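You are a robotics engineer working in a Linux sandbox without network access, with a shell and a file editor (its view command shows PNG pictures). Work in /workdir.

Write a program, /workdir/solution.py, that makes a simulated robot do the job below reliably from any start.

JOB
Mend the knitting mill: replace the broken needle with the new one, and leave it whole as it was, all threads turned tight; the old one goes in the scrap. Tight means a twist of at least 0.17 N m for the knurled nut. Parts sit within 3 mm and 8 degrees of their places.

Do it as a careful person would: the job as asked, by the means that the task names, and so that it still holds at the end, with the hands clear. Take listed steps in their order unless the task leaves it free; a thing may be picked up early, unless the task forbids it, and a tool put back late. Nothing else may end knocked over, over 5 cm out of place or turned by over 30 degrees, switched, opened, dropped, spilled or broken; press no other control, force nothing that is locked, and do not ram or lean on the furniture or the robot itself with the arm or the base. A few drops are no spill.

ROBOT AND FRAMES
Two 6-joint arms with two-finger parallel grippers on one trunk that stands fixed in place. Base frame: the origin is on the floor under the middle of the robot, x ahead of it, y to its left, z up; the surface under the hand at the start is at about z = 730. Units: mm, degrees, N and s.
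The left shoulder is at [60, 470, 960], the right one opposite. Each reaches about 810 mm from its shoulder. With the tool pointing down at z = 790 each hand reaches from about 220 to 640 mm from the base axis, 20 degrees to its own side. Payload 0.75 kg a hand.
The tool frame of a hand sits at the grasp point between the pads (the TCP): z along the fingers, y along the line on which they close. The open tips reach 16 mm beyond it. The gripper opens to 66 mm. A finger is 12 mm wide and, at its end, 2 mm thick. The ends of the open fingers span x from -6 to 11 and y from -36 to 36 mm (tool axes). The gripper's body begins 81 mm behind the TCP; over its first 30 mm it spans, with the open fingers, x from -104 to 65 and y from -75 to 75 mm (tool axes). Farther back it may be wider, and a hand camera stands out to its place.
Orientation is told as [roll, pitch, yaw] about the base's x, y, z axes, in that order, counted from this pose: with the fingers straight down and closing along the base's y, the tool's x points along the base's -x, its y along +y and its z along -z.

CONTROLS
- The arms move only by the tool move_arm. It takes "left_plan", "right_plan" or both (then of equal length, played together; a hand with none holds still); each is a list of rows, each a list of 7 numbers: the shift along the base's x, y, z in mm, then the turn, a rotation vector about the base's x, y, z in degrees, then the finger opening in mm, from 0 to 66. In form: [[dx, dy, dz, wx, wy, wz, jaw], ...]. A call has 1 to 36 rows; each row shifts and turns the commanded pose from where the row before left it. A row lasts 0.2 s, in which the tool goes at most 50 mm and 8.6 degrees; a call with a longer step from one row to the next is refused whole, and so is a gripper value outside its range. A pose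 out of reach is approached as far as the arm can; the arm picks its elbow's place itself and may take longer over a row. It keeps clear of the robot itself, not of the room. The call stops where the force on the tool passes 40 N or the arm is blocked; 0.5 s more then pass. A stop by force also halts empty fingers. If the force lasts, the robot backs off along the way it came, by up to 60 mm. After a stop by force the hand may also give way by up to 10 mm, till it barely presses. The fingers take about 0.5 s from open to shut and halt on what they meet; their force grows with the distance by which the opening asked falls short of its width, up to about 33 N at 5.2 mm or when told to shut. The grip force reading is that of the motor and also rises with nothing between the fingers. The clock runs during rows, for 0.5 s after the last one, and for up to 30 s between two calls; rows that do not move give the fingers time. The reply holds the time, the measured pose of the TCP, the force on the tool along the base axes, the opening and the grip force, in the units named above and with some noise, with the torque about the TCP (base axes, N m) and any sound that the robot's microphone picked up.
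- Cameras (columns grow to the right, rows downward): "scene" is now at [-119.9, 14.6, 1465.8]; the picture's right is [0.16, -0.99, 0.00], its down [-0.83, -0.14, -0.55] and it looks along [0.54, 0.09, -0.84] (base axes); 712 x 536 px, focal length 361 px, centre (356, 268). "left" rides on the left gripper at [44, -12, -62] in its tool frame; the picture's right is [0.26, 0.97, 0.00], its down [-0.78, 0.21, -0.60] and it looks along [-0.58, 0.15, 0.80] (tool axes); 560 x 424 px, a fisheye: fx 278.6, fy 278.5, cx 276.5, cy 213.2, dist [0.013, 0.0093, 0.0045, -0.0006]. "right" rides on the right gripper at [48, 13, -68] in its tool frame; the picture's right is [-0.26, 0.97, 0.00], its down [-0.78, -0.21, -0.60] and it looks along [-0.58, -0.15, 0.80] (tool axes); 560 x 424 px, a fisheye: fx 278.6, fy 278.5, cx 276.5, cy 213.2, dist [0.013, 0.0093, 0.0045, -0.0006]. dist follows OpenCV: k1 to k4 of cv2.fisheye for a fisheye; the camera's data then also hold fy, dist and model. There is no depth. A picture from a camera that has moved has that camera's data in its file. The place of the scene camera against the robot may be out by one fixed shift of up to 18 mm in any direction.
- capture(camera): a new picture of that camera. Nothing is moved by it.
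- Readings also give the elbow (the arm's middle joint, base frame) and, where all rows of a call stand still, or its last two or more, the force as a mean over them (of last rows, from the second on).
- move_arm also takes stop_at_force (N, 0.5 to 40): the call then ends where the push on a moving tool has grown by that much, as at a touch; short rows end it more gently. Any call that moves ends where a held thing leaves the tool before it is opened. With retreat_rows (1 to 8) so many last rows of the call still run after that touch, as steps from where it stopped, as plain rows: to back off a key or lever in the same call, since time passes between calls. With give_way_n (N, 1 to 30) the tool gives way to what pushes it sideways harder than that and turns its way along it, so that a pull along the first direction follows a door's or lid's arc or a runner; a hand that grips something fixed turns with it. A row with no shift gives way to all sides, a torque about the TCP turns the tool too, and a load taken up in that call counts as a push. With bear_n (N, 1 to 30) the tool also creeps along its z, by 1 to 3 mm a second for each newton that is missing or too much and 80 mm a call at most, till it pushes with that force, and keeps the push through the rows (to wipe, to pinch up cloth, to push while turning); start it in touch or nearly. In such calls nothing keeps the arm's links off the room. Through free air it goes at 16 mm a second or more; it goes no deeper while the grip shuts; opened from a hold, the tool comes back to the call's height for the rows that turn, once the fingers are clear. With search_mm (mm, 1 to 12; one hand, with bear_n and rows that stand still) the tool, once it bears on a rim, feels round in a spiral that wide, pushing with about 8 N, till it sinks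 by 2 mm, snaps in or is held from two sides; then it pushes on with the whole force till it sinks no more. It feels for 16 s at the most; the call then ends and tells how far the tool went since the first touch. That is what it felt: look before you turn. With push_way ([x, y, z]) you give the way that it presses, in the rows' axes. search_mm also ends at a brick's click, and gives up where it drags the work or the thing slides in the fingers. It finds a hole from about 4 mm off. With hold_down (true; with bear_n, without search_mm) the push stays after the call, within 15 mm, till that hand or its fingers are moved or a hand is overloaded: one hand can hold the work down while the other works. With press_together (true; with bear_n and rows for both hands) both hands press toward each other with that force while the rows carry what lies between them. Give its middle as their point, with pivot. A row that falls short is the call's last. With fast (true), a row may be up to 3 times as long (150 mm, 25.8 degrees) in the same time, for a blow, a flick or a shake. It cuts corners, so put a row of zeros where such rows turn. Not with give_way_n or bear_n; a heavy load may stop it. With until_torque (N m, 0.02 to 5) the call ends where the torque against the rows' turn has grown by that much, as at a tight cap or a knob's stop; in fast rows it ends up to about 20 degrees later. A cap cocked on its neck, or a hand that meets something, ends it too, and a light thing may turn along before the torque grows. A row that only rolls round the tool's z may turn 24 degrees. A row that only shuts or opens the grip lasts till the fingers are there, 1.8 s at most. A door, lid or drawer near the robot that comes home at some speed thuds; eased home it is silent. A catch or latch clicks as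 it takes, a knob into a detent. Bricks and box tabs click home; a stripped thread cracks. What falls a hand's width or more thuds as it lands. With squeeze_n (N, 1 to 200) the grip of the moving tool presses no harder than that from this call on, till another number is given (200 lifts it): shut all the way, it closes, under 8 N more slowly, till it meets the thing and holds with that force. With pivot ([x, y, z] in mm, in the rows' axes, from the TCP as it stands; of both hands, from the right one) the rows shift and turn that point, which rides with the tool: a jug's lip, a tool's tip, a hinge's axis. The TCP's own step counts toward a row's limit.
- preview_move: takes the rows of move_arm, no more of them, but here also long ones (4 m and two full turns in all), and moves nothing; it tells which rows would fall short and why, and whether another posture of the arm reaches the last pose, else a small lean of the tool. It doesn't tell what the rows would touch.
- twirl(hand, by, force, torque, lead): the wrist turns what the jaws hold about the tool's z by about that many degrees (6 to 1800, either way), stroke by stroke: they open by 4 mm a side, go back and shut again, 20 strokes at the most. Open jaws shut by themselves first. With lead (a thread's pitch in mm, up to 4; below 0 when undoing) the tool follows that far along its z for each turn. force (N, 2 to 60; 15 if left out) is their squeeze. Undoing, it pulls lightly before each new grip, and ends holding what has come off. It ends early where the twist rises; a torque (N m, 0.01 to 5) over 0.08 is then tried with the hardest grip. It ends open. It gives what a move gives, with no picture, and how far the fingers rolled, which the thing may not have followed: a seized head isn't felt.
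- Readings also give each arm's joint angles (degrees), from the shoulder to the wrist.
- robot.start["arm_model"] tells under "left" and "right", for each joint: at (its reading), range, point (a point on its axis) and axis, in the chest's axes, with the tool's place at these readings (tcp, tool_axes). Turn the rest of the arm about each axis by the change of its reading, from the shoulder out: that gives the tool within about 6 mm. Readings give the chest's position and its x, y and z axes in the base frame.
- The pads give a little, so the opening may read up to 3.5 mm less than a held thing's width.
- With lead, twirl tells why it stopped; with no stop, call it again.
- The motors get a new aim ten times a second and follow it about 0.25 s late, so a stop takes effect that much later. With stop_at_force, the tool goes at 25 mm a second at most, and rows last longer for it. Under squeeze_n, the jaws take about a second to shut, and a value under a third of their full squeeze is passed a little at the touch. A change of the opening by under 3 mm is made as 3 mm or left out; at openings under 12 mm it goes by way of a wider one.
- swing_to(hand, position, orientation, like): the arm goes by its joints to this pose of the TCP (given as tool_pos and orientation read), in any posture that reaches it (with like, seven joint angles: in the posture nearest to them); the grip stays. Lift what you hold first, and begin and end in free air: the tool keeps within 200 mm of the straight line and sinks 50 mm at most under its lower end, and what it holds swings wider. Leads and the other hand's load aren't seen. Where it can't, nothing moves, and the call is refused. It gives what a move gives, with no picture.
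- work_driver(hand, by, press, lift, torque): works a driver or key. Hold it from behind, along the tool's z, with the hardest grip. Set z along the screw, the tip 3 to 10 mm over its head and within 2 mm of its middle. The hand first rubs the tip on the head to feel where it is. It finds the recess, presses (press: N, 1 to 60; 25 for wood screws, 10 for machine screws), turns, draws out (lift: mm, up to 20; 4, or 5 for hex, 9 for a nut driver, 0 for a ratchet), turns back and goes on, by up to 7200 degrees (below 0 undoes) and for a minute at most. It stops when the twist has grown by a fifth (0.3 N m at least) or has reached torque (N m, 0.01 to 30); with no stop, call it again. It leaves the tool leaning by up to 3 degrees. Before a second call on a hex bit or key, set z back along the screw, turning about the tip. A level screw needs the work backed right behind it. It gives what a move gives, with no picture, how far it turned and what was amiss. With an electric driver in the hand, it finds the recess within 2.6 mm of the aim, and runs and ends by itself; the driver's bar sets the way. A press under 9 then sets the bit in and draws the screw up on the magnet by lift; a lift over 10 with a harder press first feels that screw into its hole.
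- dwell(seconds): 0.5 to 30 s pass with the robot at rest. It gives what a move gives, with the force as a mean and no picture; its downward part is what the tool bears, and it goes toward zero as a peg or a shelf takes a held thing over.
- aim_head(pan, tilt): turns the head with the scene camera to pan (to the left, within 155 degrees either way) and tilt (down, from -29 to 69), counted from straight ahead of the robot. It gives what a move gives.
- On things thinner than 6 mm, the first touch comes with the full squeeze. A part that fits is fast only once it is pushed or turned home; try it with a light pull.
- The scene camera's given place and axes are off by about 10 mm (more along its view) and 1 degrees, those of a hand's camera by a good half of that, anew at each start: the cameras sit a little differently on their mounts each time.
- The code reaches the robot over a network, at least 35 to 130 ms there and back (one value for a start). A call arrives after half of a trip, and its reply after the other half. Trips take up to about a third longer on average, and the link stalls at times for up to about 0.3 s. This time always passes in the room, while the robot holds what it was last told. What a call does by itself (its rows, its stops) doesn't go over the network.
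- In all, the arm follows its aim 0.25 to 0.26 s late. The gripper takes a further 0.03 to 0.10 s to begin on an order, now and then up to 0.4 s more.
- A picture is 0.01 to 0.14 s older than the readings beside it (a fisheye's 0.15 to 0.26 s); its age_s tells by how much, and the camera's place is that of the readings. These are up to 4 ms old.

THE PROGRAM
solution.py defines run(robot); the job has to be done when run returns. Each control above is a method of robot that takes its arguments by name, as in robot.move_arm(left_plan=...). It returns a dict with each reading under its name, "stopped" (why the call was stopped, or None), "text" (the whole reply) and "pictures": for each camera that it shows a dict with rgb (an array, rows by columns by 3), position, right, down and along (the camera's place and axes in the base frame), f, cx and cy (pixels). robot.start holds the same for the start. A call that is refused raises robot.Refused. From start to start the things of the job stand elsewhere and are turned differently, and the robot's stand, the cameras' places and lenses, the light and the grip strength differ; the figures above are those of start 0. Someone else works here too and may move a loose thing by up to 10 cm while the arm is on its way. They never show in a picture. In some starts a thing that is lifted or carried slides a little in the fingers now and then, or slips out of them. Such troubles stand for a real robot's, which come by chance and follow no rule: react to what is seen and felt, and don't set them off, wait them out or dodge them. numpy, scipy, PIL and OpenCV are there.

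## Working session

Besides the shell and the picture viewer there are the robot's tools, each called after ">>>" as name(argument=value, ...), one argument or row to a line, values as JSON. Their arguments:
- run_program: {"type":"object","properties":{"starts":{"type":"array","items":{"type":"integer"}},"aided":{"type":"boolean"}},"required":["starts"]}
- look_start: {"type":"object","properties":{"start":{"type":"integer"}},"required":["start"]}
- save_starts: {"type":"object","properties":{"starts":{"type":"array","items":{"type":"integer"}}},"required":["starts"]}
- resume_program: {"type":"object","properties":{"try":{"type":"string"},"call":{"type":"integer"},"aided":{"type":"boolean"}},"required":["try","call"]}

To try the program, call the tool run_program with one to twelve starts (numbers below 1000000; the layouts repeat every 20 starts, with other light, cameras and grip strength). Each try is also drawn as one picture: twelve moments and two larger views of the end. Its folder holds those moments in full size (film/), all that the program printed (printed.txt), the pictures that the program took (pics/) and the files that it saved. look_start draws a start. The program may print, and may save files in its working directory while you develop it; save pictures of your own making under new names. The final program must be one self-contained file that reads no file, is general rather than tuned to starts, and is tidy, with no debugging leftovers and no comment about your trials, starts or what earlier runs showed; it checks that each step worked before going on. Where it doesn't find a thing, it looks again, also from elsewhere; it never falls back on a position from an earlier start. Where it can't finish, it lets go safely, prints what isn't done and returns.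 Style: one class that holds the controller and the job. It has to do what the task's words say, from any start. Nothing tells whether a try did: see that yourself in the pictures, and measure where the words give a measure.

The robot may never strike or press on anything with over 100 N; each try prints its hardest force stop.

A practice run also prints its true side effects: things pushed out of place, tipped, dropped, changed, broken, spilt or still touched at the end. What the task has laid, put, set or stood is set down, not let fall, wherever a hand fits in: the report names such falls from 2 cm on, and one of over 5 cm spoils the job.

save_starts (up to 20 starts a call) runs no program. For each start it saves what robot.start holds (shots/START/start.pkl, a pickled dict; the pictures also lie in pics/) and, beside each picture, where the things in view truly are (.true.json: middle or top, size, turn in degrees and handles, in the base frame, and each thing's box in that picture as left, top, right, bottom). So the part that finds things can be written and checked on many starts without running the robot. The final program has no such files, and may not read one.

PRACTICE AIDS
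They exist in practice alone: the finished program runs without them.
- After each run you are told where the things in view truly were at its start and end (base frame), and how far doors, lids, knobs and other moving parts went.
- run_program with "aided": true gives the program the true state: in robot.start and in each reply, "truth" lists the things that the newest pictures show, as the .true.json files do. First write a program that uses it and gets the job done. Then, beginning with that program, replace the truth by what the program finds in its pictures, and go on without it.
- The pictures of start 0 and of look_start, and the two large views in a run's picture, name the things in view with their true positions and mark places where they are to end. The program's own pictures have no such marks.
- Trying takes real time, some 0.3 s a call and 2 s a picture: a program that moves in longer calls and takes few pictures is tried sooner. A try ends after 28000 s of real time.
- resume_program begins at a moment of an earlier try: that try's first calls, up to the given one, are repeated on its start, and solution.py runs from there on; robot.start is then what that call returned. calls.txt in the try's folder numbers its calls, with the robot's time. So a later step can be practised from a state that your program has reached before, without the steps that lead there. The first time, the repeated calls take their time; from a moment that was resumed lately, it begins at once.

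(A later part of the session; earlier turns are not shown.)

View /workdir/tmp/m0.png

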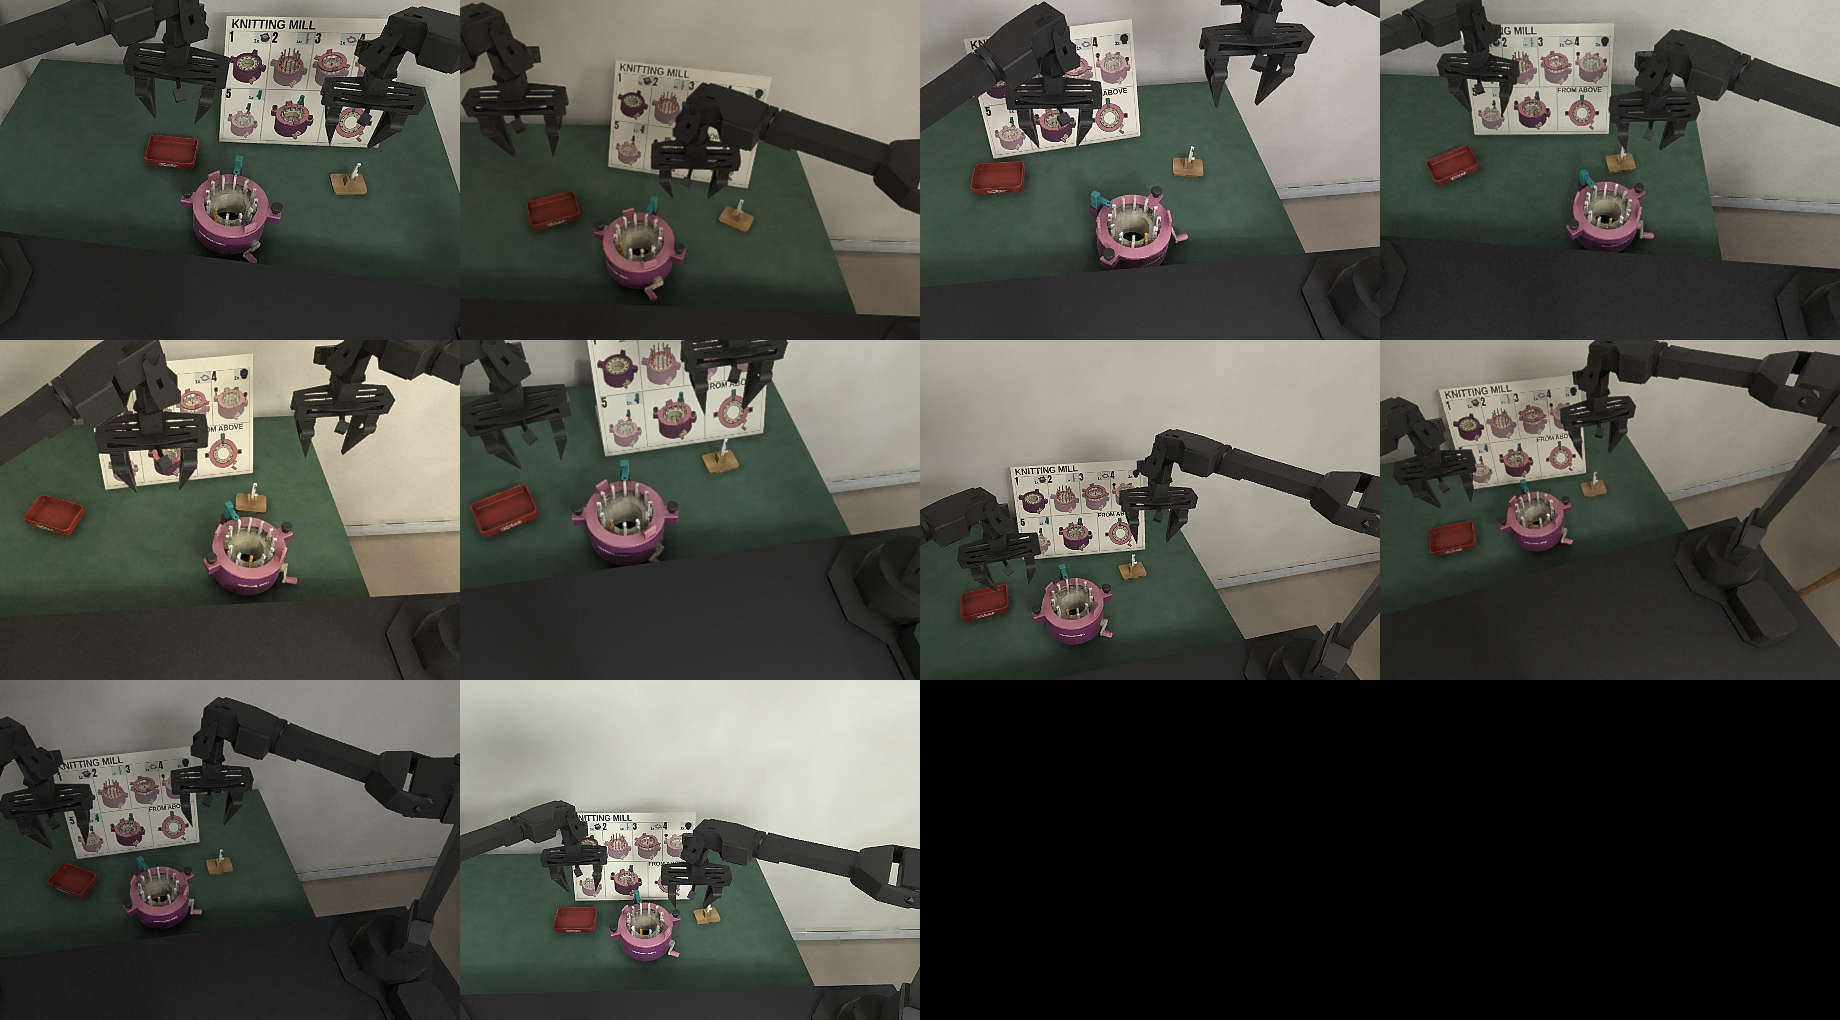

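View /workdir/tmp/m1.png

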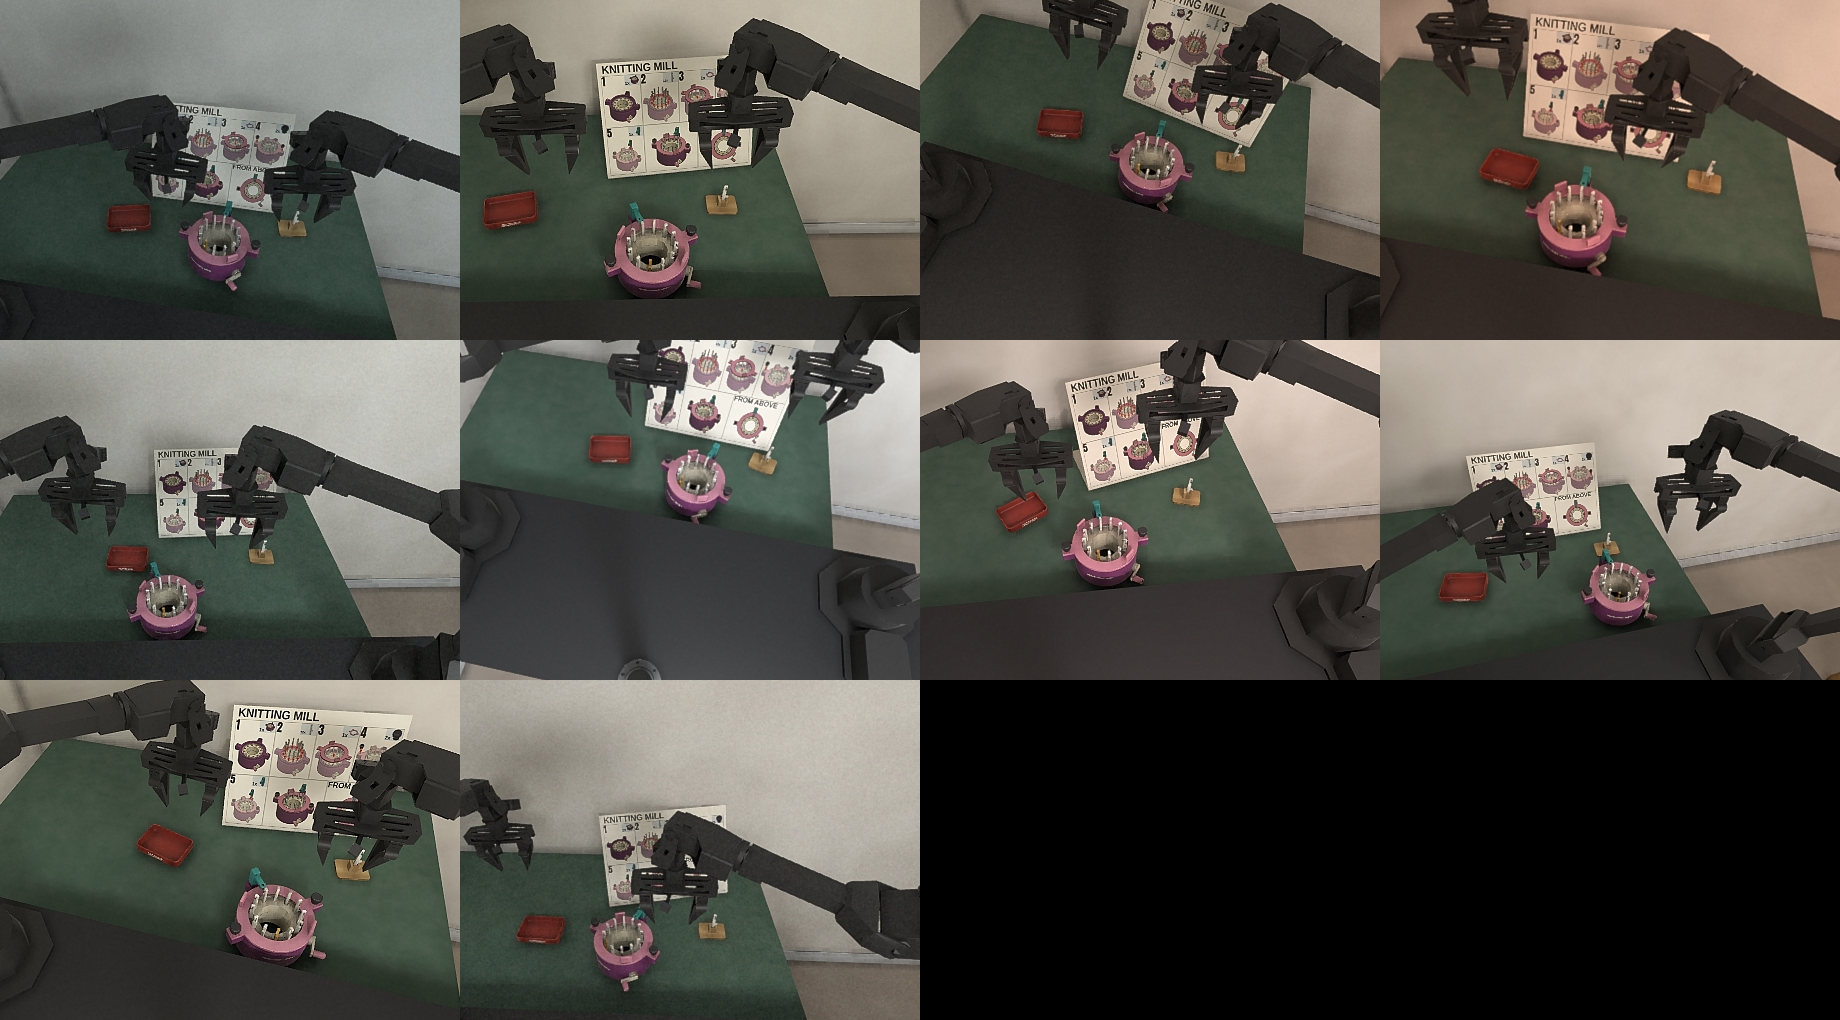

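```bash
cd /workdir; cat > solution.py <<'EOF'
import numpy as np, pickle, time
from scipy.spatial.transform import Rotation as Rot
R0=np.diag([-1.,1,-1])
def run(robot):
    log=[]
    def rec(tag,r):
        log.append((tag,r)); print(tag, {k:v for k,v in r.items() if k not in('pictures','text','truth','arm_model')}, list(r.get('pictures',{}).keys()))
        return r
    print(dir(robot))
    s=robot.start
    print(s.get('truth'))
    r=rec('m0',robot.move_arm(left_plan=[[0,0,0,0,0,0,66]]))
    print(r['text'])
    r=rec('m1',robot.move_arm(left_plan=[[0,-20,0,0,0,0,66]]*3))
    r=rec('m2',robot.move_arm(left_plan=[[0,0,0,0,0,0,66]]*3))
    r=rec('d',robot.dwell(seconds=1))
    print(r['text'])
    r=rec('m3',robot.move_arm(left_plan=[[0,0,-20,0,0,0,66]]*3))
    r=rec('m3',robot.move_arm(left_plan=[[0,0,0,0,0,0,30]]*3))
    r=rec('c',robot.capture(camera='left'))
    print(r['text'])
    for i in range(6):
        r=rec('s',robot.move_arm(left_plan=[[0.5,0,0,0,0,0,30]]))
    for i in range(6):
        r=rec('s',robot.move_arm(left_plan=[[-1,0,0,0,0,0,30]]))
    r=rec('m3',robot.move_arm(left_plan=[[0,0,0,0,0,0,0]]*3))
    r=rec('c',robot.capture(camera='left'))
    r=robot.preview_move(left_plan=[[400,0,0,0,0,0,0]])
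    print(r)
    pickle.dump(log,open('log.pkl','wb'))
EOF
```

```text
(no output)
```

>>> run_program(
  starts=[0],
  aided=true,
)

```text
start 0: the program ran to its end; ended at 20 s after 22 calls; force stops 0; side effects: none; picture: runs/002_start0/film.png
truly, at the start (base frame, mm): knitting mill middle [319.0, 18.0, 779.0], turned -95.0 degrees; needle middle [311.0, -35.0, 816.0], turned -95.0 degrees; needle middle [339.0, -30.0, 816.0], turned -65.0 degrees; needle middle [360.0, -12.0, 816.0], turned -35.0 degrees; needle middle [369.0, 14.0, 816.0], turned -5.0 degrees; needle middle [364.0, 42.0, 816.0], turned 25.0 degrees; needle middle [346.0, 63.0, 816.0], turned 55.0 degrees; needle middle [320.0, 72.0, 816.0], turned 85.0 degrees; needle middle [292.0, 67.0, 816.0], turned 115.0 degrees; needle middle [473.0, -269.0, 774.0], turned -82.0 degrees; needle middle [262.0, 23.0, 816.0], turned 175.0 degrees; needle middle [267.0, -5.0, 816.0], turned -155.0 degrees; needle middle [285.0, -26.0, 816.0], turned -125.0 degrees; needle ring middle [315.0, 19.0, 828.0], turned -95.0 degrees; yarn guide middle [397.0, 12.0, 825.0], turned -95.0 degrees; knurled nut middle [323.0, 112.0, 830.0], turned -95.0 degrees
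truly, at the end (base frame, mm): knitting mill middle [319.0, 18.0, 779.0], turned -95.0 degrees; needle middle [311.0, -35.0, 816.0], turned -95.0 degrees; needle middle [339.0, -30.0, 816.0], turned -65.0 degrees; needle middle [360.0, -12.0, 816.0], turned -35.0 degrees; needle middle [369.0, 14.0, 816.0], turned -5.0 degrees; needle middle [364.0, 42.0, 816.0], turned 25.0 degrees; needle middle [346.0, 63.0, 816.0], turned 55.0 degrees; needle middle [320.0, 72.0, 816.0], turned 85.0 degrees; needle middle [292.0, 67.0, 816.0], turned 115.0 degrees; needle middle [473.0, -269.0, 774.0], turned -82.0 degrees; needle middle [262.0, 23.0, 816.0], turned 175.0 degrees; needle middle [267.0, -5.0, 816.0], turned -155.0 degrees; needle middle [285.0, -26.0, 816.0], turned -125.0 degrees; needle ring middle [315.0, 19.0, 828.0], turned -95.0 degrees; yarn guide middle [397.0, 12.0, 825.0], turned -95.0 degrees; knurled nut middle [323.0, 112.0, 830.0], turned -95.0 degrees
would fall short: row 1 (row 1: the arm is stretched; short by 273.0 mm and 0.0 degrees; no clear posture reaches the last pose from here)', 'left hand would fall short': 'row 1 (row 1: the arm is stretched; short by 273.0 mm and 0.0 degrees; no clear posture reaches the last pose from here)', 'truth': [{'name': 'knitting mill', 'centre': [319.0, 18.0, 779.0], 'size': [212.0, 211.0, 99.0], 'yaw': -95.0, 'tilt': 0, 'foot_top_z': [730.0, 829.0]}, {'name': 'needle', 'centre': [311.0, -35.0, 816.0], 'size': [16.0, 5.0, 72.0], 'yaw': -95.0, 'tilt': 0, 'foot_top_z': [780.0, 852.0]}, {'name': 'needle', 'centre': [339.0, -30.0, 816.0], 'size': [16.0, 5.0, 72.0], 'yaw': -65.0, 'tilt': 0, 'foot_top_z': [780.0, 852.0]}, {'name': 'needle', 'centre': [360.0, -12.0, 816.0], 'size': [16.0, 5.0, 72.0], 'yaw': -35.0,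 'tilt': 0, 'foot_top_z': [780.0, 852.0]}, {'name': 'needle', 'centre': [369.0, 14.0, 816.0], 'size': [16.0, 5.0, 72.0], 'yaw': -5.0, 'tilt': 0, 'foot_top_z': [780.0, 852.0]}, {'name': 'needle', 'centre': [364.0, 42.0, 816.0], 'size': [16.0, 5.0, 72.0], 'yaw': 25.0, 'tilt': 0, 'foot_top_z': [780.0, 852.0]}, {'name': 'needle', 'centre': [346.0, 63.0, 816.0], 'size': [16.0, 5.0, 72.0], 'yaw': 55.0, 'tilt': 0, 'foot_top_z': [780.0, 852.0]}, {'name': 'needle', 'centre': [320.0, 72.0, 816.0], 'size': [16.0, 5.0, 72.0], 'yaw': 85.0, 'tilt': 0, 'foot_top_z': [780.0, 852.0]}, {'name': 'needle', 'centre': [292.0, 67.0, 816.0], 'size': [16.0, 5.0, 72.0], 'yaw': 115.0, 'tilt': 0, 'foot_top_z': [780.0, 852.0]}, {'name': 'needle', 'centre': [473.0, -269.0, 774.0], 'size': [16.0, 5.0, 72.0], 'yaw': -82.0, 'tilt': 0, 'foot_top_z': [738.0, 810.0]}, {'name': 'needle', 'centre': [262.0, 23.0, 816.0], 'size': [16.0, 5.0, 72.0], 'yaw': 175.0, 'tilt': 0, 'foot_top_z': [780.0, 852.0]}, {'name': 'needle', 'centre': [267.0, -5.0, 816.0], 'size': [16.0, 5.0, 72.0], 'yaw': -155.0, 'tilt': 0, 'foot_top_z': [780.0, 852.0]}, {'name': 'needle', 'centre': [285.0, -26.0, 816.0], 'size': [16.0, 5.0, 72.0], 'yaw': -125.0, 'tilt': 0, 'foot_top_z': [780.0, 852.0]}, {'name': 'needle ring', 'centre': [315.0, 19.0, 828.0], 'size': [212.0, 160.0, 28.0], 'yaw': -95.0, 'tilt': 0, 'foot_top_z': [814.0, 842.0]}, {'name': 'yarn guide', 'centre': [397.0, 12.0, 825.0], 'size': [16.0, 49.0, 62.0], 'yaw': -95.0, 'tilt': 0, 'foot_top_z': [794.0, 856.0]}, {'name': 'knurled nut', 'centre': [323.0, 112.0, 830.0], 'size': [23.0, 23.0, 21.0], 'yaw': -95.0, 'tilt': 0, 'foot_top_z': [820.0, 841.0]}], 'pictures': {}}
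```

```bash
cd /workdir; ls -R runs/002_start0 | head -70; cat runs/002_start0/calls.txt | head -30; python3 - <<'EOF'
import pickle
log=pickle.load(open('runs/002_start0/log.pkl','rb'))
for t,r in log:
    print(t,r.get('t'),r.get('left_tool_pos'),r.get('left_orientation'),r.get('left_contact_force'),r.get('left_opening'),r.get('left_finger_force'),list(r['pictures']))
print(log[0][1]['text']); print(log[3][1]['text']); print(log[6][1]['text']); print(log[6][1].keys())
EOF
head -c 600 runs/002_start0/printed.txt
```

```text
runs/002_start0:
calls.txt
film
film.png
log.pkl
pics
printed.txt
solution.py

runs/002_start0/film:
00_0s.png
01_0s.png
02_6s.png
03_6s.png
04_6s.png
05_12s.png
06_12s.png
07_17s.png
08_17s.png
09_17s.png
10_20s.png
11_20s.png

runs/002_start0/pics:
000_left.json
000_left.png
000_right.json
000_right.png
000_scene.json
000_scene.png
008_left.json
008_left.png
024_left.json
024_left.png
1 0.8 s move_arm
2 2.1 s move_arm
3 3.3 s move_arm
4 4.9 s dwell
5 6.2 s move_arm
6 7.6 s move_arm
7 7.8 s capture
8 8.7 s move_arm
9 9.5 s move_arm
10 10.3 s move_arm
11 11.2 s move_arm
12 12.0 s move_arm
13 12.8 s move_arm
14 13.7 s move_arm
15 14.6 s move_arm
16 15.4 s move_arm
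17 16.2 s move_arm
18 17.1 s move_arm
19 17.9 s move_arm
20 19.3 s move_arm
21 19.5 s capture
22 19.6 s preview_move
m0 0.8 [330.0, 128.6, 1046.3] [0.6, 0.5, -0.1] [-4.6, 5.8, -5.7] 65.9 0.0 []
m1 2.1 [330.9, 71.3, 1050.0] [0.3, 0.2, -0.1] [-10.9, 15.7, -7.5] 65.9 0.0 []
m2 3.3 [330.8, 70.8, 1050.3] [0.3, 0.2, -0.1] [-10.9, 16.9, -9.2] 65.9 0.0 []
d 4.9 [330.8, 70.8, 1050.3] [0.3, 0.2, -0.1] [-10.3, 17.0, -8.5] 65.9 0.0 []
m3 6.2 [330.7, 68.4, 986.5] [0.9, 0.6, -0.2] [7.2, -7.5, 4.3] 65.9 0.1 []
m3 7.6 [330.5, 68.4, 984.5] [0.9, 0.6, -0.2] [6.6, -8.9, 4.7] 30.0 0.1 []
c None None None None None None ['left']
s 8.7 [330.4, 68.4, 984.5] [0.9, 0.6, -0.2] [4.6, -4.2, 2.5] 30.0 0.0 []
s 9.5 [330.5, 68.5, 984.3] [0.9, 0.6, -0.1] [7.0, -9.8, 4.7] 30.0 0.0 []
s 10.3 [330.5, 68.5, 984.3] [0.9, 0.6, -0.1] [6.3, -10.0, 4.7] 30.0 0.1 []
s 11.2 [331.5, 69.2, 984.4] [0.9, 0.6, -0.1] [4.5, -5.5, 2.4] 30.0 0.1 []
s 12.0 [331.5, 69.2, 984.4] [0.9, 0.6, -0.1] [0.2, -1.0, 0.7] 30.0 0.0 []
s 12.8 [332.0, 69.6, 984.4] [0.9, 0.6, -0.1] [-4.2, 7.7, -3.0] 30.0 0.0 []
s 13.7 [332.3, 69.6, 984.4] [0.8, 0.6, -0.1] [-5.9, 7.7, -3.2] 30.0 0.1 []
s 14.6 [332.1, 69.3, 984.5] [0.8, 0.6, -0.1] [1.7, -3.9, 3.1] 30.0 0.0 []
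s 15.4 [331.1, 69.0, 983.4] [0.9, 0.7, -0.2] [6.4, -9.3, 4.4] 30.0 0.2 []
s 16.2 [331.1, 69.0, 983.3] [0.9, 0.7, -0.2] [6.5, -9.0, 4.5] 30.0 0.0 []
s 17.1 [329.8, 69.3, 981.8] [1.1, 0.8, -0.2] [8.0, -11.4, 4.9] 30.0 0.1 []
s 17.9 [329.4, 69.0, 981.8] [1.1, 0.8, -0.2] [7.6, -12.1, 3.9] 30.0 0.0 []
m3 19.3 [328.1, 69.1, 980.0] [1.3, 0.8, -0.3] [3.0, -3.7, -1.0] 0.0 25.5 []
c None None None None None None ['left']
t: 0.8
left_tool_pos: [330.0, 128.6, 1046.3]
left_orientation: [0.6, 0.5, -0.1]
left_contact_force: [-4.6, 5.8, -5.7]
left_mean force: [-3.85, 4.77, -4.1]
left_moment: [-0.24, -0.26, -0.01]
left_opening: 65.9
left_finger_force: 0.0
left_joint angles: [51.6, 15.7, 0.0, 71.8, 0.0, 93.3, 51.5]
left_elbow: [146.0, 362.1, 1233.1]
right_tool_pos: [377.8, -178.9, 979.2]
right_orientation: [-0.7, 0.6, 0.1]
right_contact_force: [-3.6, -4.4, -2.4]
right_mean force: [-3.25, -3.28, -2.55]
right_moment: [0.3, -0.2, 0.0]
right_opening: 65.9
right_finger_force: 0.0
right_joint angles: [42.5, 15.8, 0.0, 84.5, -0.1, 80.7, 42.4]
right_elbow: [162.1, -375.9, 1231.9]
left joints allow a turn about the tool's z of: [220.0, -120.0]
chest position: [0.0, -0.1, 960.0]
chest axes: [[1.0, 0.0, 0.0], [0.0, 1.0, 0.0], [0.0, 0.0, 1.0]]
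head pan, tilt: [9.4, 56.8]
t: 4.9
left_tool_pos: [330.8, 70.8, 1050.3]
left_orientation: [0.3, 0.2, -0.1]
left_contact_force: [-10.3, 17.0, -8.5]
left_mean force: [-10.87, 16.85, -8.78]
left_moment: [-0.28, -0.18, -0.02]
left_opening: 65.9
left_finger_force: 0.0
left_joint angles: [55.9, 26.6, 0.0, 54.0, 0.0, 99.7, 55.7]
left_elbow: [165.1, 315.1, 1200.9]
right_tool_pos: [377.9, -179.0, 979.2]
right_orientation: [-0.7, 0.6, 0.1]
right_contact_force: [-2.1, -3.0, -2.1]
right_mean force: [-2.74, -3.3, -2.5]
right_moment: [0.26, -0.18, 0.0]
right_opening: 65.9
right_finger_force: 0.0
right_joint angles: [42.5, 15.8, 0.0, 84.5, -0.1, 80.7, 42.4]
right_elbow: [162.1, -375.9, 1231.9]
chest position: [0.0, -0.1, 960.0]
chest axes: [[1.0, 0.0, 0.0], [0.0, 1.0, 0.0], [0.0, 0.0, 1.0]]
head pan, tilt: [9.4, 56.8]
taken
dict_keys(['stopped', 'text', 'taken', 'truth', 'pictures'])
['Refused', '__class__', '__copy__', '__deepcopy__', '__delattr__', '__dict__', '__dir__', '__doc__', '__eq__', '__firstlineno__', '__format__', '__ge__', '__getattr__', '__getattribute__', '__getstate__', '__gt__', '__hash__', '__init__', '__init_subclass__', '__le__', '__lt__', '__module__', '__ne__', '__new__', '__reduce__', '__reduce_ex__', '__repr__', '__setattr__', '__sizeof__', '__static_attributes__', '__str__', '__subclasshook__', '__weakref__', '_answer', '_n', 'start']
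[{'name': 'knitting mill', 'centre': [319.0, 18.0, 779.0], 'size': [212.0, 211.0, 99.0], 'yaw': -95.0, 'tilt': 0, '
```

```bash
cd /workdir; mkdir -p dev; cat > dev/base.py <<'EOF'
import numpy as np, pickle, time
from scipy.spatial.transform import Rotation as Rot
R0=np.diag([-1.,1,-1])
def rpy2R(o): return Rot.from_euler('xyz',o,degrees=True).as_matrix()@R0
def Rz(a): return Rot.from_euler('z',a,degrees=True).as_matrix()
class Dev:
    def __init__(s,robot):
        s.r=robot; s.log=[]; s.last=robot.start
        s.cmd={h:[np.array(s.last[h+'_tool_pos']),rpy2R(s.last[h+'_orientation']),66.] for h in('left','right')}
        s.truth=robot.start.get('truth')
    def rec(s,tag,r):
        if 't' in r: s.last=r
        s.log.append((tag,r)); return r
    def show(s,h,tag=''):
        r=s.last
        print(tag,h,r['t'],'cmd',np.round(s.cmd[h][0],1),'pos',r[h+'_tool_pos'],r[h+'_orientation'],'F',r[h+'_contact_force'],'M',r[h+'_moment'],'o',r[h+'_opening'],r[h+'_finger_force'],r['stopped'])
    def goto(s,h,p=None,R=None,jaw=None,step=30,hold=1,**kw):
        p0,Ra,j=s.cmd[h]
        p=p0 if p is None else np.array(p,float); R=Ra if R is None else R; j=j if jaw is None else jaw
        w=Rot.from_matrix(R@Ra.T).as_rotvec(degrees=True); d=p-p0
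        n=int(max(1,np.ceil(np.linalg.norm(d)/step),np.ceil(np.linalg.norm(w)/8)))
        rows=[[*(d/n),*(w/n),j]]*n+[[0,0,0,0,0,0,j]]*hold
        rows=[[float(x) for x in r] for r in rows]
        while rows:
            r=s.rec('move',s.r.move_arm(**{h+'_plan':rows[:36]},**kw)); rows=rows[36:]
            if r['stopped']: print('STOP',r['stopped']); break
        s.cmd[h]=[p,R,j]
        return r
    def cap(s,c,tag='cap'):
        r=s.r.capture(camera=c); r=dict(r); r['state']={k:v for k,v in s.last.items() if k not in('pictures','truth','text')}
        s.rec(tag,r); return r['pictures'][c]
    def save(s): pickle.dump(s.log,open('log.pkl','wb'))
    def thing(s,name): return [t for t in s.truth if t['name']==name]
EOF
cat dev/base.py > solution.py; cat >> solution.py <<'EOF'
def run(robot):
    d=Dev(robot)
    ring=d.thing('needle ring')[0]; c=np.array(ring['centre']); 
    d.goto('right',[300,-380,1050])
    for o in (66,40,20,8,0):
        d.goto('left',jaw=o,hold=4); d.cap('left')
    d.goto('left',jaw=66)
    def view(h,yaw,back,z,tilt=0):
        R=Rz(yaw)@rpy2R([0,tilt,0])
        p=np.array([c[0],c[1],z])-Rz(yaw)@np.array([back,0,0])
        d.goto(h,p,R,hold=3); d.show(h); d.cap(h)
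    for yaw in (0,-45,-90,-135,-175):
        view('left',yaw,60,960); view('left',yaw,40,895); view('left',yaw,110,890); view('left',yaw,-30,900,30)
        d.goto('left',d.cmd['left'][0]*[1,1,0]+[0,0,950])
    view('left',-90,60,960)
    view('left',0,60,960)
    d.goto('left',[300,380,1050])
    for yaw in (0,45,90,135):
        view('right',yaw,60,960); view('right',yaw,40,895); view('right',yaw,110,890); view('right',yaw,-30,900,30)
        d.goto('right',d.cmd['right'][0]*[1,1,0]+[0,0,950])
    c=np.array([473,-269,774.])
    for yaw in (90,45,0,-45):
        view('right',yaw,20,850); view('right',yaw,70,800,0);  d.goto('right',d.cmd['right'][0]*[1,1,0]+[0,0,860])
    d.save()
EOF
```

```text
(no output)
```

>>> run_program(
  starts=[0],
  aided=true,
)

```text
start 0: the program ran to its end; ended at 140 s after 118 calls; force stops 2, the hardest at 46 N; side effects: none; picture: runs/003_start0/film.png
truly, at the start (base frame, mm): knitting mill middle [319.0, 18.0, 779.0], turned -95.0 degrees; needle middle [311.0, -35.0, 816.0], turned -95.0 degrees; needle middle [339.0, -30.0, 816.0], turned -65.0 degrees; needle middle [360.0, -12.0, 816.0], turned -35.0 degrees; needle middle [369.0, 14.0, 816.0], turned -5.0 degrees; needle middle [364.0, 42.0, 816.0], turned 25.0 degrees; needle middle [346.0, 63.0, 816.0], turned 55.0 degrees; needle middle [320.0, 72.0, 816.0], turned 85.0 degrees; needle middle [292.0, 67.0, 816.0], turned 115.0 degrees; needle middle [473.0, -269.0, 774.0], turned -82.0 degrees; needle middle [262.0, 23.0, 816.0], turned 175.0 degrees; needle middle [267.0, -5.0, 816.0], turned -155.0 degrees; needle middle [285.0, -26.0, 816.0], turned -125.0 degrees; needle ring middle [315.0, 19.0, 828.0], turned -95.0 degrees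; yarn guide middle [397.0, 12.0, 825.0], turned -95.0 degrees; knurled nut middle [323.0, 112.0, 830.0], turned -95.0 degrees
truly, at the end (base frame, mm): knitting mill middle [311.0, 145.0, 779.0], turned -51.0 degrees; needle middle [342.0, 101.0, 816.0], turned -51.0 degrees; needle middle [358.0, 124.0, 816.0], turned -21.0 degrees; needle middle [361.0, 152.0, 816.0], turned 9.0 degrees; needle middle [350.0, 177.0, 816.0], turned 39.0 degrees; needle middle [327.0, 194.0, 816.0], turned 69.0 degrees; needle middle [300.0, 197.0, 816.0], turned 99.0 degrees; needle middle [274.0, 185.0, 816.0], turned 129.0 degrees; needle middle [258.0, 163.0, 816.0], turned 159.0 degrees; needle middle [473.0, -269.0, 774.0], turned -82.0 degrees; needle middle [266.0, 109.0, 816.0], turned -141.0 degrees; needle middle [289.0, 93.0, 816.0], turned -111.0 degrees; needle middle [317.0, 90.0, 816.0], turned -81.0 degrees; needle ring middle [308.0, 143.0, 828.0], turned -51.0 degrees; yarn guide middle [371.0, 194.0, 825.0], turned -51.0 degrees; knurled nut middle [249.0, 216.0, 830.0], turned -51.0 degrees
] F [7.5, 14.9, -2.5] M [-0.31, 0.17, 0.04] o 65.9 0.0 None
 right 99.0 cmd [315. -21. 895.] pos [265.9, -45.9, 814.6] [1.0, -12.3, 89.8] F [-4.7, -10.2, 3.2] M [-0.29, 0.14, 0.09] o 65.9 0.1 None
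 right 101.1 cmd [315. -91. 890.] pos [264.3, -114.3, 802.2] [1.8, -11.5, 89.9] F [6.9, 11.9, -5.7] M [-0.28, 0.16, 0.09] o 65.9 0.1 None
 right 103.6 cmd [315.  49. 900.] pos [281.0, 22.9, 823.0] [-0.1, 18.0, 87.2] F [-9.6, -35.8, 7.0] M [0.78, -0.34, -0.35] o 65.9 0.0 None
 right 107.7 cmd [357.4 -23.4 960. ] pos [311.1, -44.6, 864.2] [2.8, -12.8, 134.6] F [7.9, 11.9, -4.3] M [0.16, -0.32, -0.07] o 65.9 0.1 None
 right 109.6 cmd [343.3  -9.3 895. ] pos [300.7, -29.7, 818.8] [0.9, -13.2, 134.8] F [1.2, 1.9, 4.7] M [-0.23, 0.06, 0.09] o 65.9 0.2 None
 right 111.6 cmd [392.8 -58.8 890. ] pos [344.9, -80.7, 803.6] [1.9, -13.2, 134.9] F [4.9, 6.9, 0.2] M [-0.18, 0.1, 0.04] o 65.9 0.1 None
 right 114.0 cmd [293.8  40.2 900. ] pos [254.9, 16.8, 819.8] [1.0, 17.2, 134.0] F [-5.1, -26.5, 3.4] M [0.59, -0.04, -0.08] o 65.5 0.1 None
 right 119.3 cmd [ 473. -289.  850.] pos [424.4, -308.2, 773.0] [1.2, -13.0, 89.9] F [-7.7, -1.9, 4.6] M [-0.07, -0.05, 0.01] o 65.9 0.1 None
STOP stopped in row 5 (right hand): the force on the tool passed its limit at 46 N (the readings are from after the stop); the commanded pose is now the measured one
 right 121.0 cmd [ 473. -339.  800.] pos [429.5, -335.8, 746.4] [-0.4, -14.6, 92.8] F [-4.7, 0.0, 6.8] M [-0.05, -0.62, -0.22] o 64.8 0.0 stopped in row 5 (right hand): the force on the tool passed its limit at 46 N (the readings are from after the stop); the commanded pose is now the measured one
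 right 124.9 cmd [ 458.9 -283.1  850. ] pos [416.0, -280.5, 789.3] [-1.0, -13.0, 47.5] F [11.6, 5.6, -4.1] M [-0.15, 0.26, 0.07] o 65.9 0.1 None
 right 126.9 cmd [ 423.5 -318.5  800. ] pos [383.1, -313.6, 752.7] [-1.5, -14.6, 47.9] F [3.2, 2.3, 6.1] M [-0.08, 0.3, 0.09] o 65.9 0.0 None
 right 130.7 cmd [ 453. -269.  850.] pos [410.8, -269.4, 797.9] [-2.1, -14.0, 3.0] F [-9.2, -7.7, 3.2] M [0.18, -0.14, -0.02] o 65.9 0.0 None
 right 132.7 cmd [ 403. -269.  800.] pos [368.0, -265.3, 751.0] [-1.9, -14.7, 2.9] F [4.4, 3.3, 5.4] M [-0.27, 0.17, -0.12] o 65.9 0.1 None
 right 136.6 cmd [ 458.9 -254.9  850. ] pos [416.6, -252.9, 796.4] [-2.7, -14.5, -41.6] F [-4.9, -2.9, 3.3] M [-0.2, 0.21, -0.05] o 65.9 0.1 None
 right 138.6 cmd [ 423.5 -219.5  800. ] pos [386.2, -217.1, 751.8] [-2.0, -14.7, -42.2] F [4.2, 2.6, 4.4] M [-0.25, 0.21, -0.12] o 65.9 0.1 None
```

```bash
cd /workdir; cut -c1-220 runs/003_start0/printed.txt | head -34
```

```text
 left 15.8 cmd [255.  19. 960.] pos [254.1, 23.2, 961.6] [0.0, -0.4, 0.2] F [-2.7, 7.5, 0.7] M [0.31, 0.17, -0.04] o 65.5 0.0 None
 left 17.8 cmd [275.  19. 895.] pos [273.7, 20.6, 902.0] [-0.6, -0.6, 0.3] F [0.2, -2.5, 5.8] M [0.28, 0.23, 0.05] o 65.5 0.0 None
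 left 19.8 cmd [205.  19. 890.] pos [204.7, 23.8, 875.8] [1.6, 0.0, 0.2] F [6.6, -17.2, -3.2] M [0.32, 0.21, 0.01] o 65.5 0.1 None
 left 22.2 cmd [345.  19. 900.] pos [343.8, 20.6, 900.7] [-0.1, 29.5, 0.4] F [-18.2, 21.1, -2.2] M [-0.15, -0.3, 0.17] o 65.5 0.0 None
 left 26.0 cmd [272.6  61.4 960. ] pos [270.8, 63.3, 924.0] [-0.2, 1.9, -44.6] F [10.4, -16.8, -1.5] M [0.27, 0.24, 0.03] o 65.5 0.0 None
 left 28.0 cmd [286.7  47.3 895. ] pos [283.2, 49.4, 876.5] [-0.8, -0.2, -44.9] F [-0.5, -0.9, 5.5] M [0.28, 0.25, 0.05] o 65.5 0.1 None
 left 30.0 cmd [237.2  96.8 890. ] pos [237.2, 101.5, 856.9] [-0.2, 1.7, -45.0] F [7.3, -14.4, -2.8] M [0.3, 0.23, 0.0] o 65.5 0.0 None
 left 32.0 cmd [336.2  -2.2 900. ] pos [313.5, 18.7, 876.3] [-0.8, 24.6, -44.9] F [-6.1, 9.8, 2.0] M [-0.25, -0.23, 0.07] o 65.5 0.1 None
 left 35.7 cmd [315.  79. 960.] pos [292.0, 103.7, 882.8] [-2.2, -4.0, -89.8] F [7.9, -13.4, -3.3] M [0.27, 0.1, -0.04] o 65.5 0.1 None
 left 37.7 cmd [315.  59. 895.] pos [294.0, 85.2, 839.0] [-1.0, -5.7, -89.5] F [-6.2, 9.3, 12.3] M [0.53, -0.08, 0.13] o 65.1 0.1 None
 left 39.6 cmd [315. 129. 890.] pos [293.1, 146.1, 828.3] [-0.7, -6.7, -91.0] F [7.1, -14.5, 7.0] M [0.16, -0.15, -0.28] o 65.9 0.8 None
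STOP stopped in row 3 (left hand): the force on the tool passed its limit at 40 N (the readings are from after the stop); the commanded pose is now the measured one
 left 41.0 cmd [315. -11. 900.] pos [292.7, 114.9, 837.4] [-0.7, -0.6, -90.0] F [7.0, -11.1, 2.4] M [0.31, -0.14, -0.04] o 65.5 0.0 stopped in row 3 (left hand): the force on the tool passed its limit at 40 N (the readin
 left 45.0 cmd [357.4  61.4 960. ] pos [335.5, 186.7, 901.4] [-1.1, -31.8, -134.7] F [-11.0, 5.1, 0.3] M [-0.01, -0.3, 0.13] o 65.5 0.1 None
 left 47.0 cmd [343.3  47.3 895. ] pos [324.1, 173.0, 841.6] [-0.2, -31.8, -135.2] F [2.0, 0.7, 7.9] M [0.08, 0.21, -0.2] o 65.5 0.0 None
 left 49.0 cmd [392.8  96.8 890. ] pos [366.9, 221.8, 829.5] [-1.0, -32.1, -134.6] F [-11.6, 4.4, 3.2] M [-0.08, -0.28, 0.23] o 65.5 0.0 None
 left 51.4 cmd [293.8  -2.2 900. ] pos [272.1, 133.9, 831.5] [-2.7, -1.0, -134.2] F [2.2, 4.9, -2.9] M [0.27, 0.34, 0.15] o 64.8 0.1 None
 left 55.4 cmd [374.8  24.2 960. ] pos [353.5, 151.6, 901.0] [-1.0, -32.1, -174.4] F [-11.2, 8.3, 1.0] M [0.01, -0.24, 0.05] o 65.5 0.0 None
 left 57.4 cmd [354.8  22.5 895. ] pos [336.3, 150.3, 839.0] [-0.6, -31.9, -174.5] F [1.3, -0.5, 4.3] M [0.24, 0.24, -0.12] o 65.5 0.1 None
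 left 59.4 cmd [424.6  28.6 890. ] pos [401.4, 155.7, 829.1] [-0.7, -32.3, -174.5] F [-16.6, 10.7, 1.5] M [-0.18, -0.27, 0.17] o 65.5 0.1 None
 left 61.8 cmd [285.1  16.4 900. ] pos [268.1, 147.3, 831.7] [-1.7, -2.6, -174.0] F [12.2, -11.9, -3.7] M [0.25, 0.3, 0.16] o 65.5 0.3 None
 left 66.8 cmd [315.  79. 960.] pos [292.4, 204.4, 893.3] [-1.6, -30.7, -89.8] F [9.4, -6.3, -4.2] M [0.08, 0.23, -0.2] o 65.5 0.1 None
 left 70.6 cmd [255.  19. 960.] pos [234.3, 147.5, 900.8] [0.7, -31.7, -0.7] F [-0.5, 11.9, 0.7] M [-0.26, -0.03, -0.3] o 65.5 0.1 None
 right 78.2 cmd [255.  19. 960.] pos [259.0, 18.3, 956.4] [-0.4, -0.3, -0.1] F [-8.4, -23.3, -7.1] M [0.3, -0.03, 0.05] o 65.9 0.0 None
 right 80.2 cmd [275.  19. 895.] pos [276.1, 20.4, 894.5] [0.1, -0.4, -0.2] F [1.6, 5.1, 6.5] M [-0.27, 0.21, -0.1] o 65.9 0.1 None
 right 82.1 cmd [205.  19. 890.] pos [209.1, 15.1, 870.3] [-2.1, 0.2, -0.1] F [7.1, 21.0, -1.7] M [-0.26, 0.16, -0.03] o 65.9 0.1 None
 right 83.7 cmd [345.  19. 900.] pos [315.6, 18.4, 894.0] [-0.8, 22.6, -0.5] F [-12.3, -17.4, -0.7] M [0.09, -0.16, -0.07] o 65.9 0.0 None
 right 87.4 cmd [272.6 -23.4 960. ] pos [244.5, -26.9, 900.6] [-0.3, -5.0, 44.9] F [7.7, 18.5, -0.3] M [-0.26, 0.2, -0.1] o 65.9 0.1 None
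 right 89.4 cmd [286.7  -9.3 895. ] pos [255.0, -11.8, 859.7] [0.5, -7.2, 44.4] F [-5.0, -9.6, 18.1] M [-0.95, -0.02, -0.34] o 65.9 0.0 None
 right 91.4 cmd [237.2 -58.8 890. ] pos [209.1, -59.1, 832.5] [-0.5, -5.5, 44.8] F [7.1, 15.3, -4.6] M [-0.28, 0.15, -0.08] o 65.9 0.0 None
 right 93.3 cmd [336.2  40.2 900. ] pos [291.4, 20.9, 850.8] [-0.7, 17.5, 44.1] F [-4.7, -9.4, 3.8] M [0.13, -0.26, -0.12] o 65.9 0.1 None
 right 97.0 cmd [315. -41. 960.] pos [266.8, -62.3, 867.4] [1.3, -11.1, 89.9] F [7.5, 14.9, -2.5] M [-0.31, 0.17, 0.04] o 65.9 0.0 None
 right 99.0 cmd [315. -21. 895.] pos [265.9, -45.9, 814.6] [1.0, -12.3, 89.8] F [-4.7, -10.2, 3.2] M [-0.29, 0.14, 0.09] o 65.9 0.1 None
 right 101.1 cmd [315. -91. 890.] pos [264.3, -114.3, 802.2] [1.8, -11.5, 89.9] F [6.9, 11.9, -5.7] M [-0.28, 0.16, 0.09] o 65.9 0.1 None
```

View /workdir/runs/003_start0/film.png

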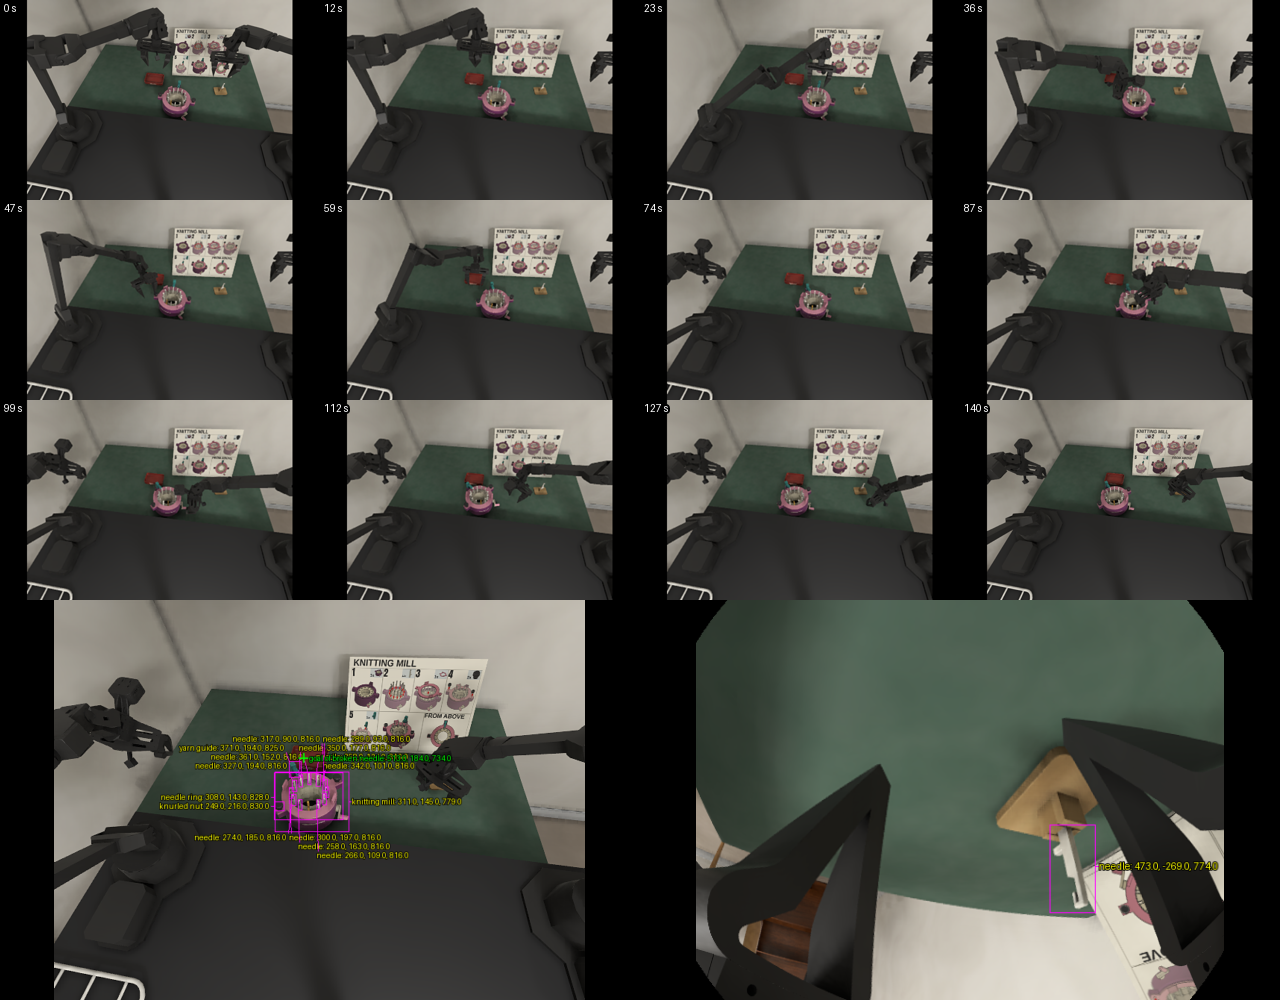

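```bash
cd /workdir; python3 - <<'EOF'
import pickle
log=pickle.load(open('runs/003_start0/log.pkl','rb'))
base=set(log[1][1].keys())
n=0
for i,(t,r) in enumerate(log):
    if t=='move':
        lines=[l for l in r['text'].split('\n') if not l.startswith(('left_','right_','chest','head','t:'))]
        ex=[l for l in lines if 'allow a turn' not in l]
        if ex: print(i,r['t'],ex,r['left_joint angles'],r['right_joint angles']); n+=1
        if n>6: break
print(log[20][1].keys())
EOF
```

```text
20 23.3 ['left hand out of reach, approached as far as the arm can: row 2 (row 2: the arm is stretched; short by 24.0 mm and 0.0 degrees)'] [49.5, 63.5, 0.0, 15.3, 25.6, 118.6, 58.9] [20.9, -18.1, 0.0, 110.7, -0.2, 88.2, 20.8]
27 32.0 ['left hand out of reach, approached as far as the arm can: row 5 (row 5: joint 2, 5 at its end (1 is at the shoulder); short by 28.0 mm and 6.0 degrees)'] [58.3, 67.5, 0.0, 15.2, 7.4, 121.0, 15.9] [20.9, -18.1, 0.0, 110.7, -0.2, 88.2, 20.8]
29 32.9 ['left hand out of reach, approached as far as the arm can: row 1 (row 1: the arm is stretched; short by 17.0 mm and 0.0 degrees)'] [58.2, 68.5, 0.0, 12.8, 7.5, 122.4, 16.1] [20.9, -18.1, 0.0, 110.7, -0.2, 88.2, 20.8]
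36 41.0 ['stops so far: 1, the hardest at 40 N', 'stopped in row 3 (left hand): the force on the tool passed its limit at 40 N (the readings are from after the stop); the commanded pose is now the measured one'] [56.3, 24.4, 0.0, 100.5, 1.1, 55.1, -34.3] [20.9, -18.1, 0.0, 110.7, -0.2, 88.2, 20.7]
38 42.4 ['stops so far: 1, the hardest at 40 N'] [56.2, 20.7, 0.0, 98.3, 1.3, 62.3, -34.5] [20.9, -18.1, 0.0, 110.7, -0.2, 88.2, 20.7]
39 45.0 ['stops so far: 1, the hardest at 40 N'] [31.0, 18.7, 0.0, 102.1, 32.2, 71.8, -117.8] [20.9, -18.1, 0.0, 110.7, -0.2, 88.2, 20.7]
41 47.0 ['stops so far: 1, the hardest at 40 N'] [33.3, 24.6, 0.0, 106.3, 35.8, 61.8, -122.8] [20.9, -18.1, 0.0, 110.7, -0.2, 88.2, 20.7]
dict_keys(['stopped', 'text', 't', 'left_tool_pos', 'left_orientation', 'left_contact_force', 'left_moment', 'left_opening', 'left_finger_force', 'left_joint angles', 'left_elbow', 'left hand out of reach, approached as far as the arm can', 'right_tool_pos', 'right_orientation', 'right_contact_force', 'right_moment', 'right_opening', 'right_finger_force', 'right_joint angles', 'right_elbow', "left joints allow a turn about the tool's z of", 'chest position', 'chest axes', 'head pan, tilt', 'truth', 'pictures'])
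```

```bash
cd /workdir; cat > dev/mont.py <<'EOF'
import sys,pickle,numpy as np,cv2
def pics(run):
    log=pickle.load(open(f'runs/{run}/log.pkl','rb'))
    out=[]
    for t,r in log:
        for c,p in r.get('pictures',{}).items():
            p=dict(p); p['cam']=c; p['state']=r.get('state'); p['tag']=t; p['truth']=r.get('truth'); out.append(p)
    return out
def mont(ims,fn,cols=4,scale=1,labels=None):
    ims=[cv2.resize(i,None,fx=scale,fy=scale,interpolation=cv2.INTER_CUBIC if scale>1 else cv2.INTER_AREA) for i in ims]
    h=max(i.shape[0] for i in ims); w=max(i.shape[1] for i in ims)
    rows=(len(ims)+cols-1)//cols
    W=np.zeros((rows*h,cols*w,3),np.uint8)
    for k,i in enumerate(ims):
        i=np.ascontiguousarray(i)
        if labels is not None: cv2.putText(i,str(labels[k]),(5,20),0,0.6,(255,255,0),2)
        W[(k//cols)*h:(k//cols)*h+i.shape[0],(k%cols)*w:(k%cols)*w+i.shape[1]]=i
    cv2.imwrite(fn,W[:,:,::-1])
if __name__=='__main__':
    P=pics(sys.argv[1]); idx=eval(sys.argv[2]); idx=[i for i in idx if i<len(P)]
    mont([P[i]['rgb'] for i in idx],'tmp/a.png',int(sys.argv[3]) if len(sys.argv)>3 else 4,float(sys.argv[4]) if len(sys.argv)>4 else 1,idx)
    print(len(P))
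EOF
python3 dev/mont.py 003_start0 "[0,2,4,5,6,7,8,9,10,11,12,13,14,15,17,18]" 4 0.85
```

```text
51
```

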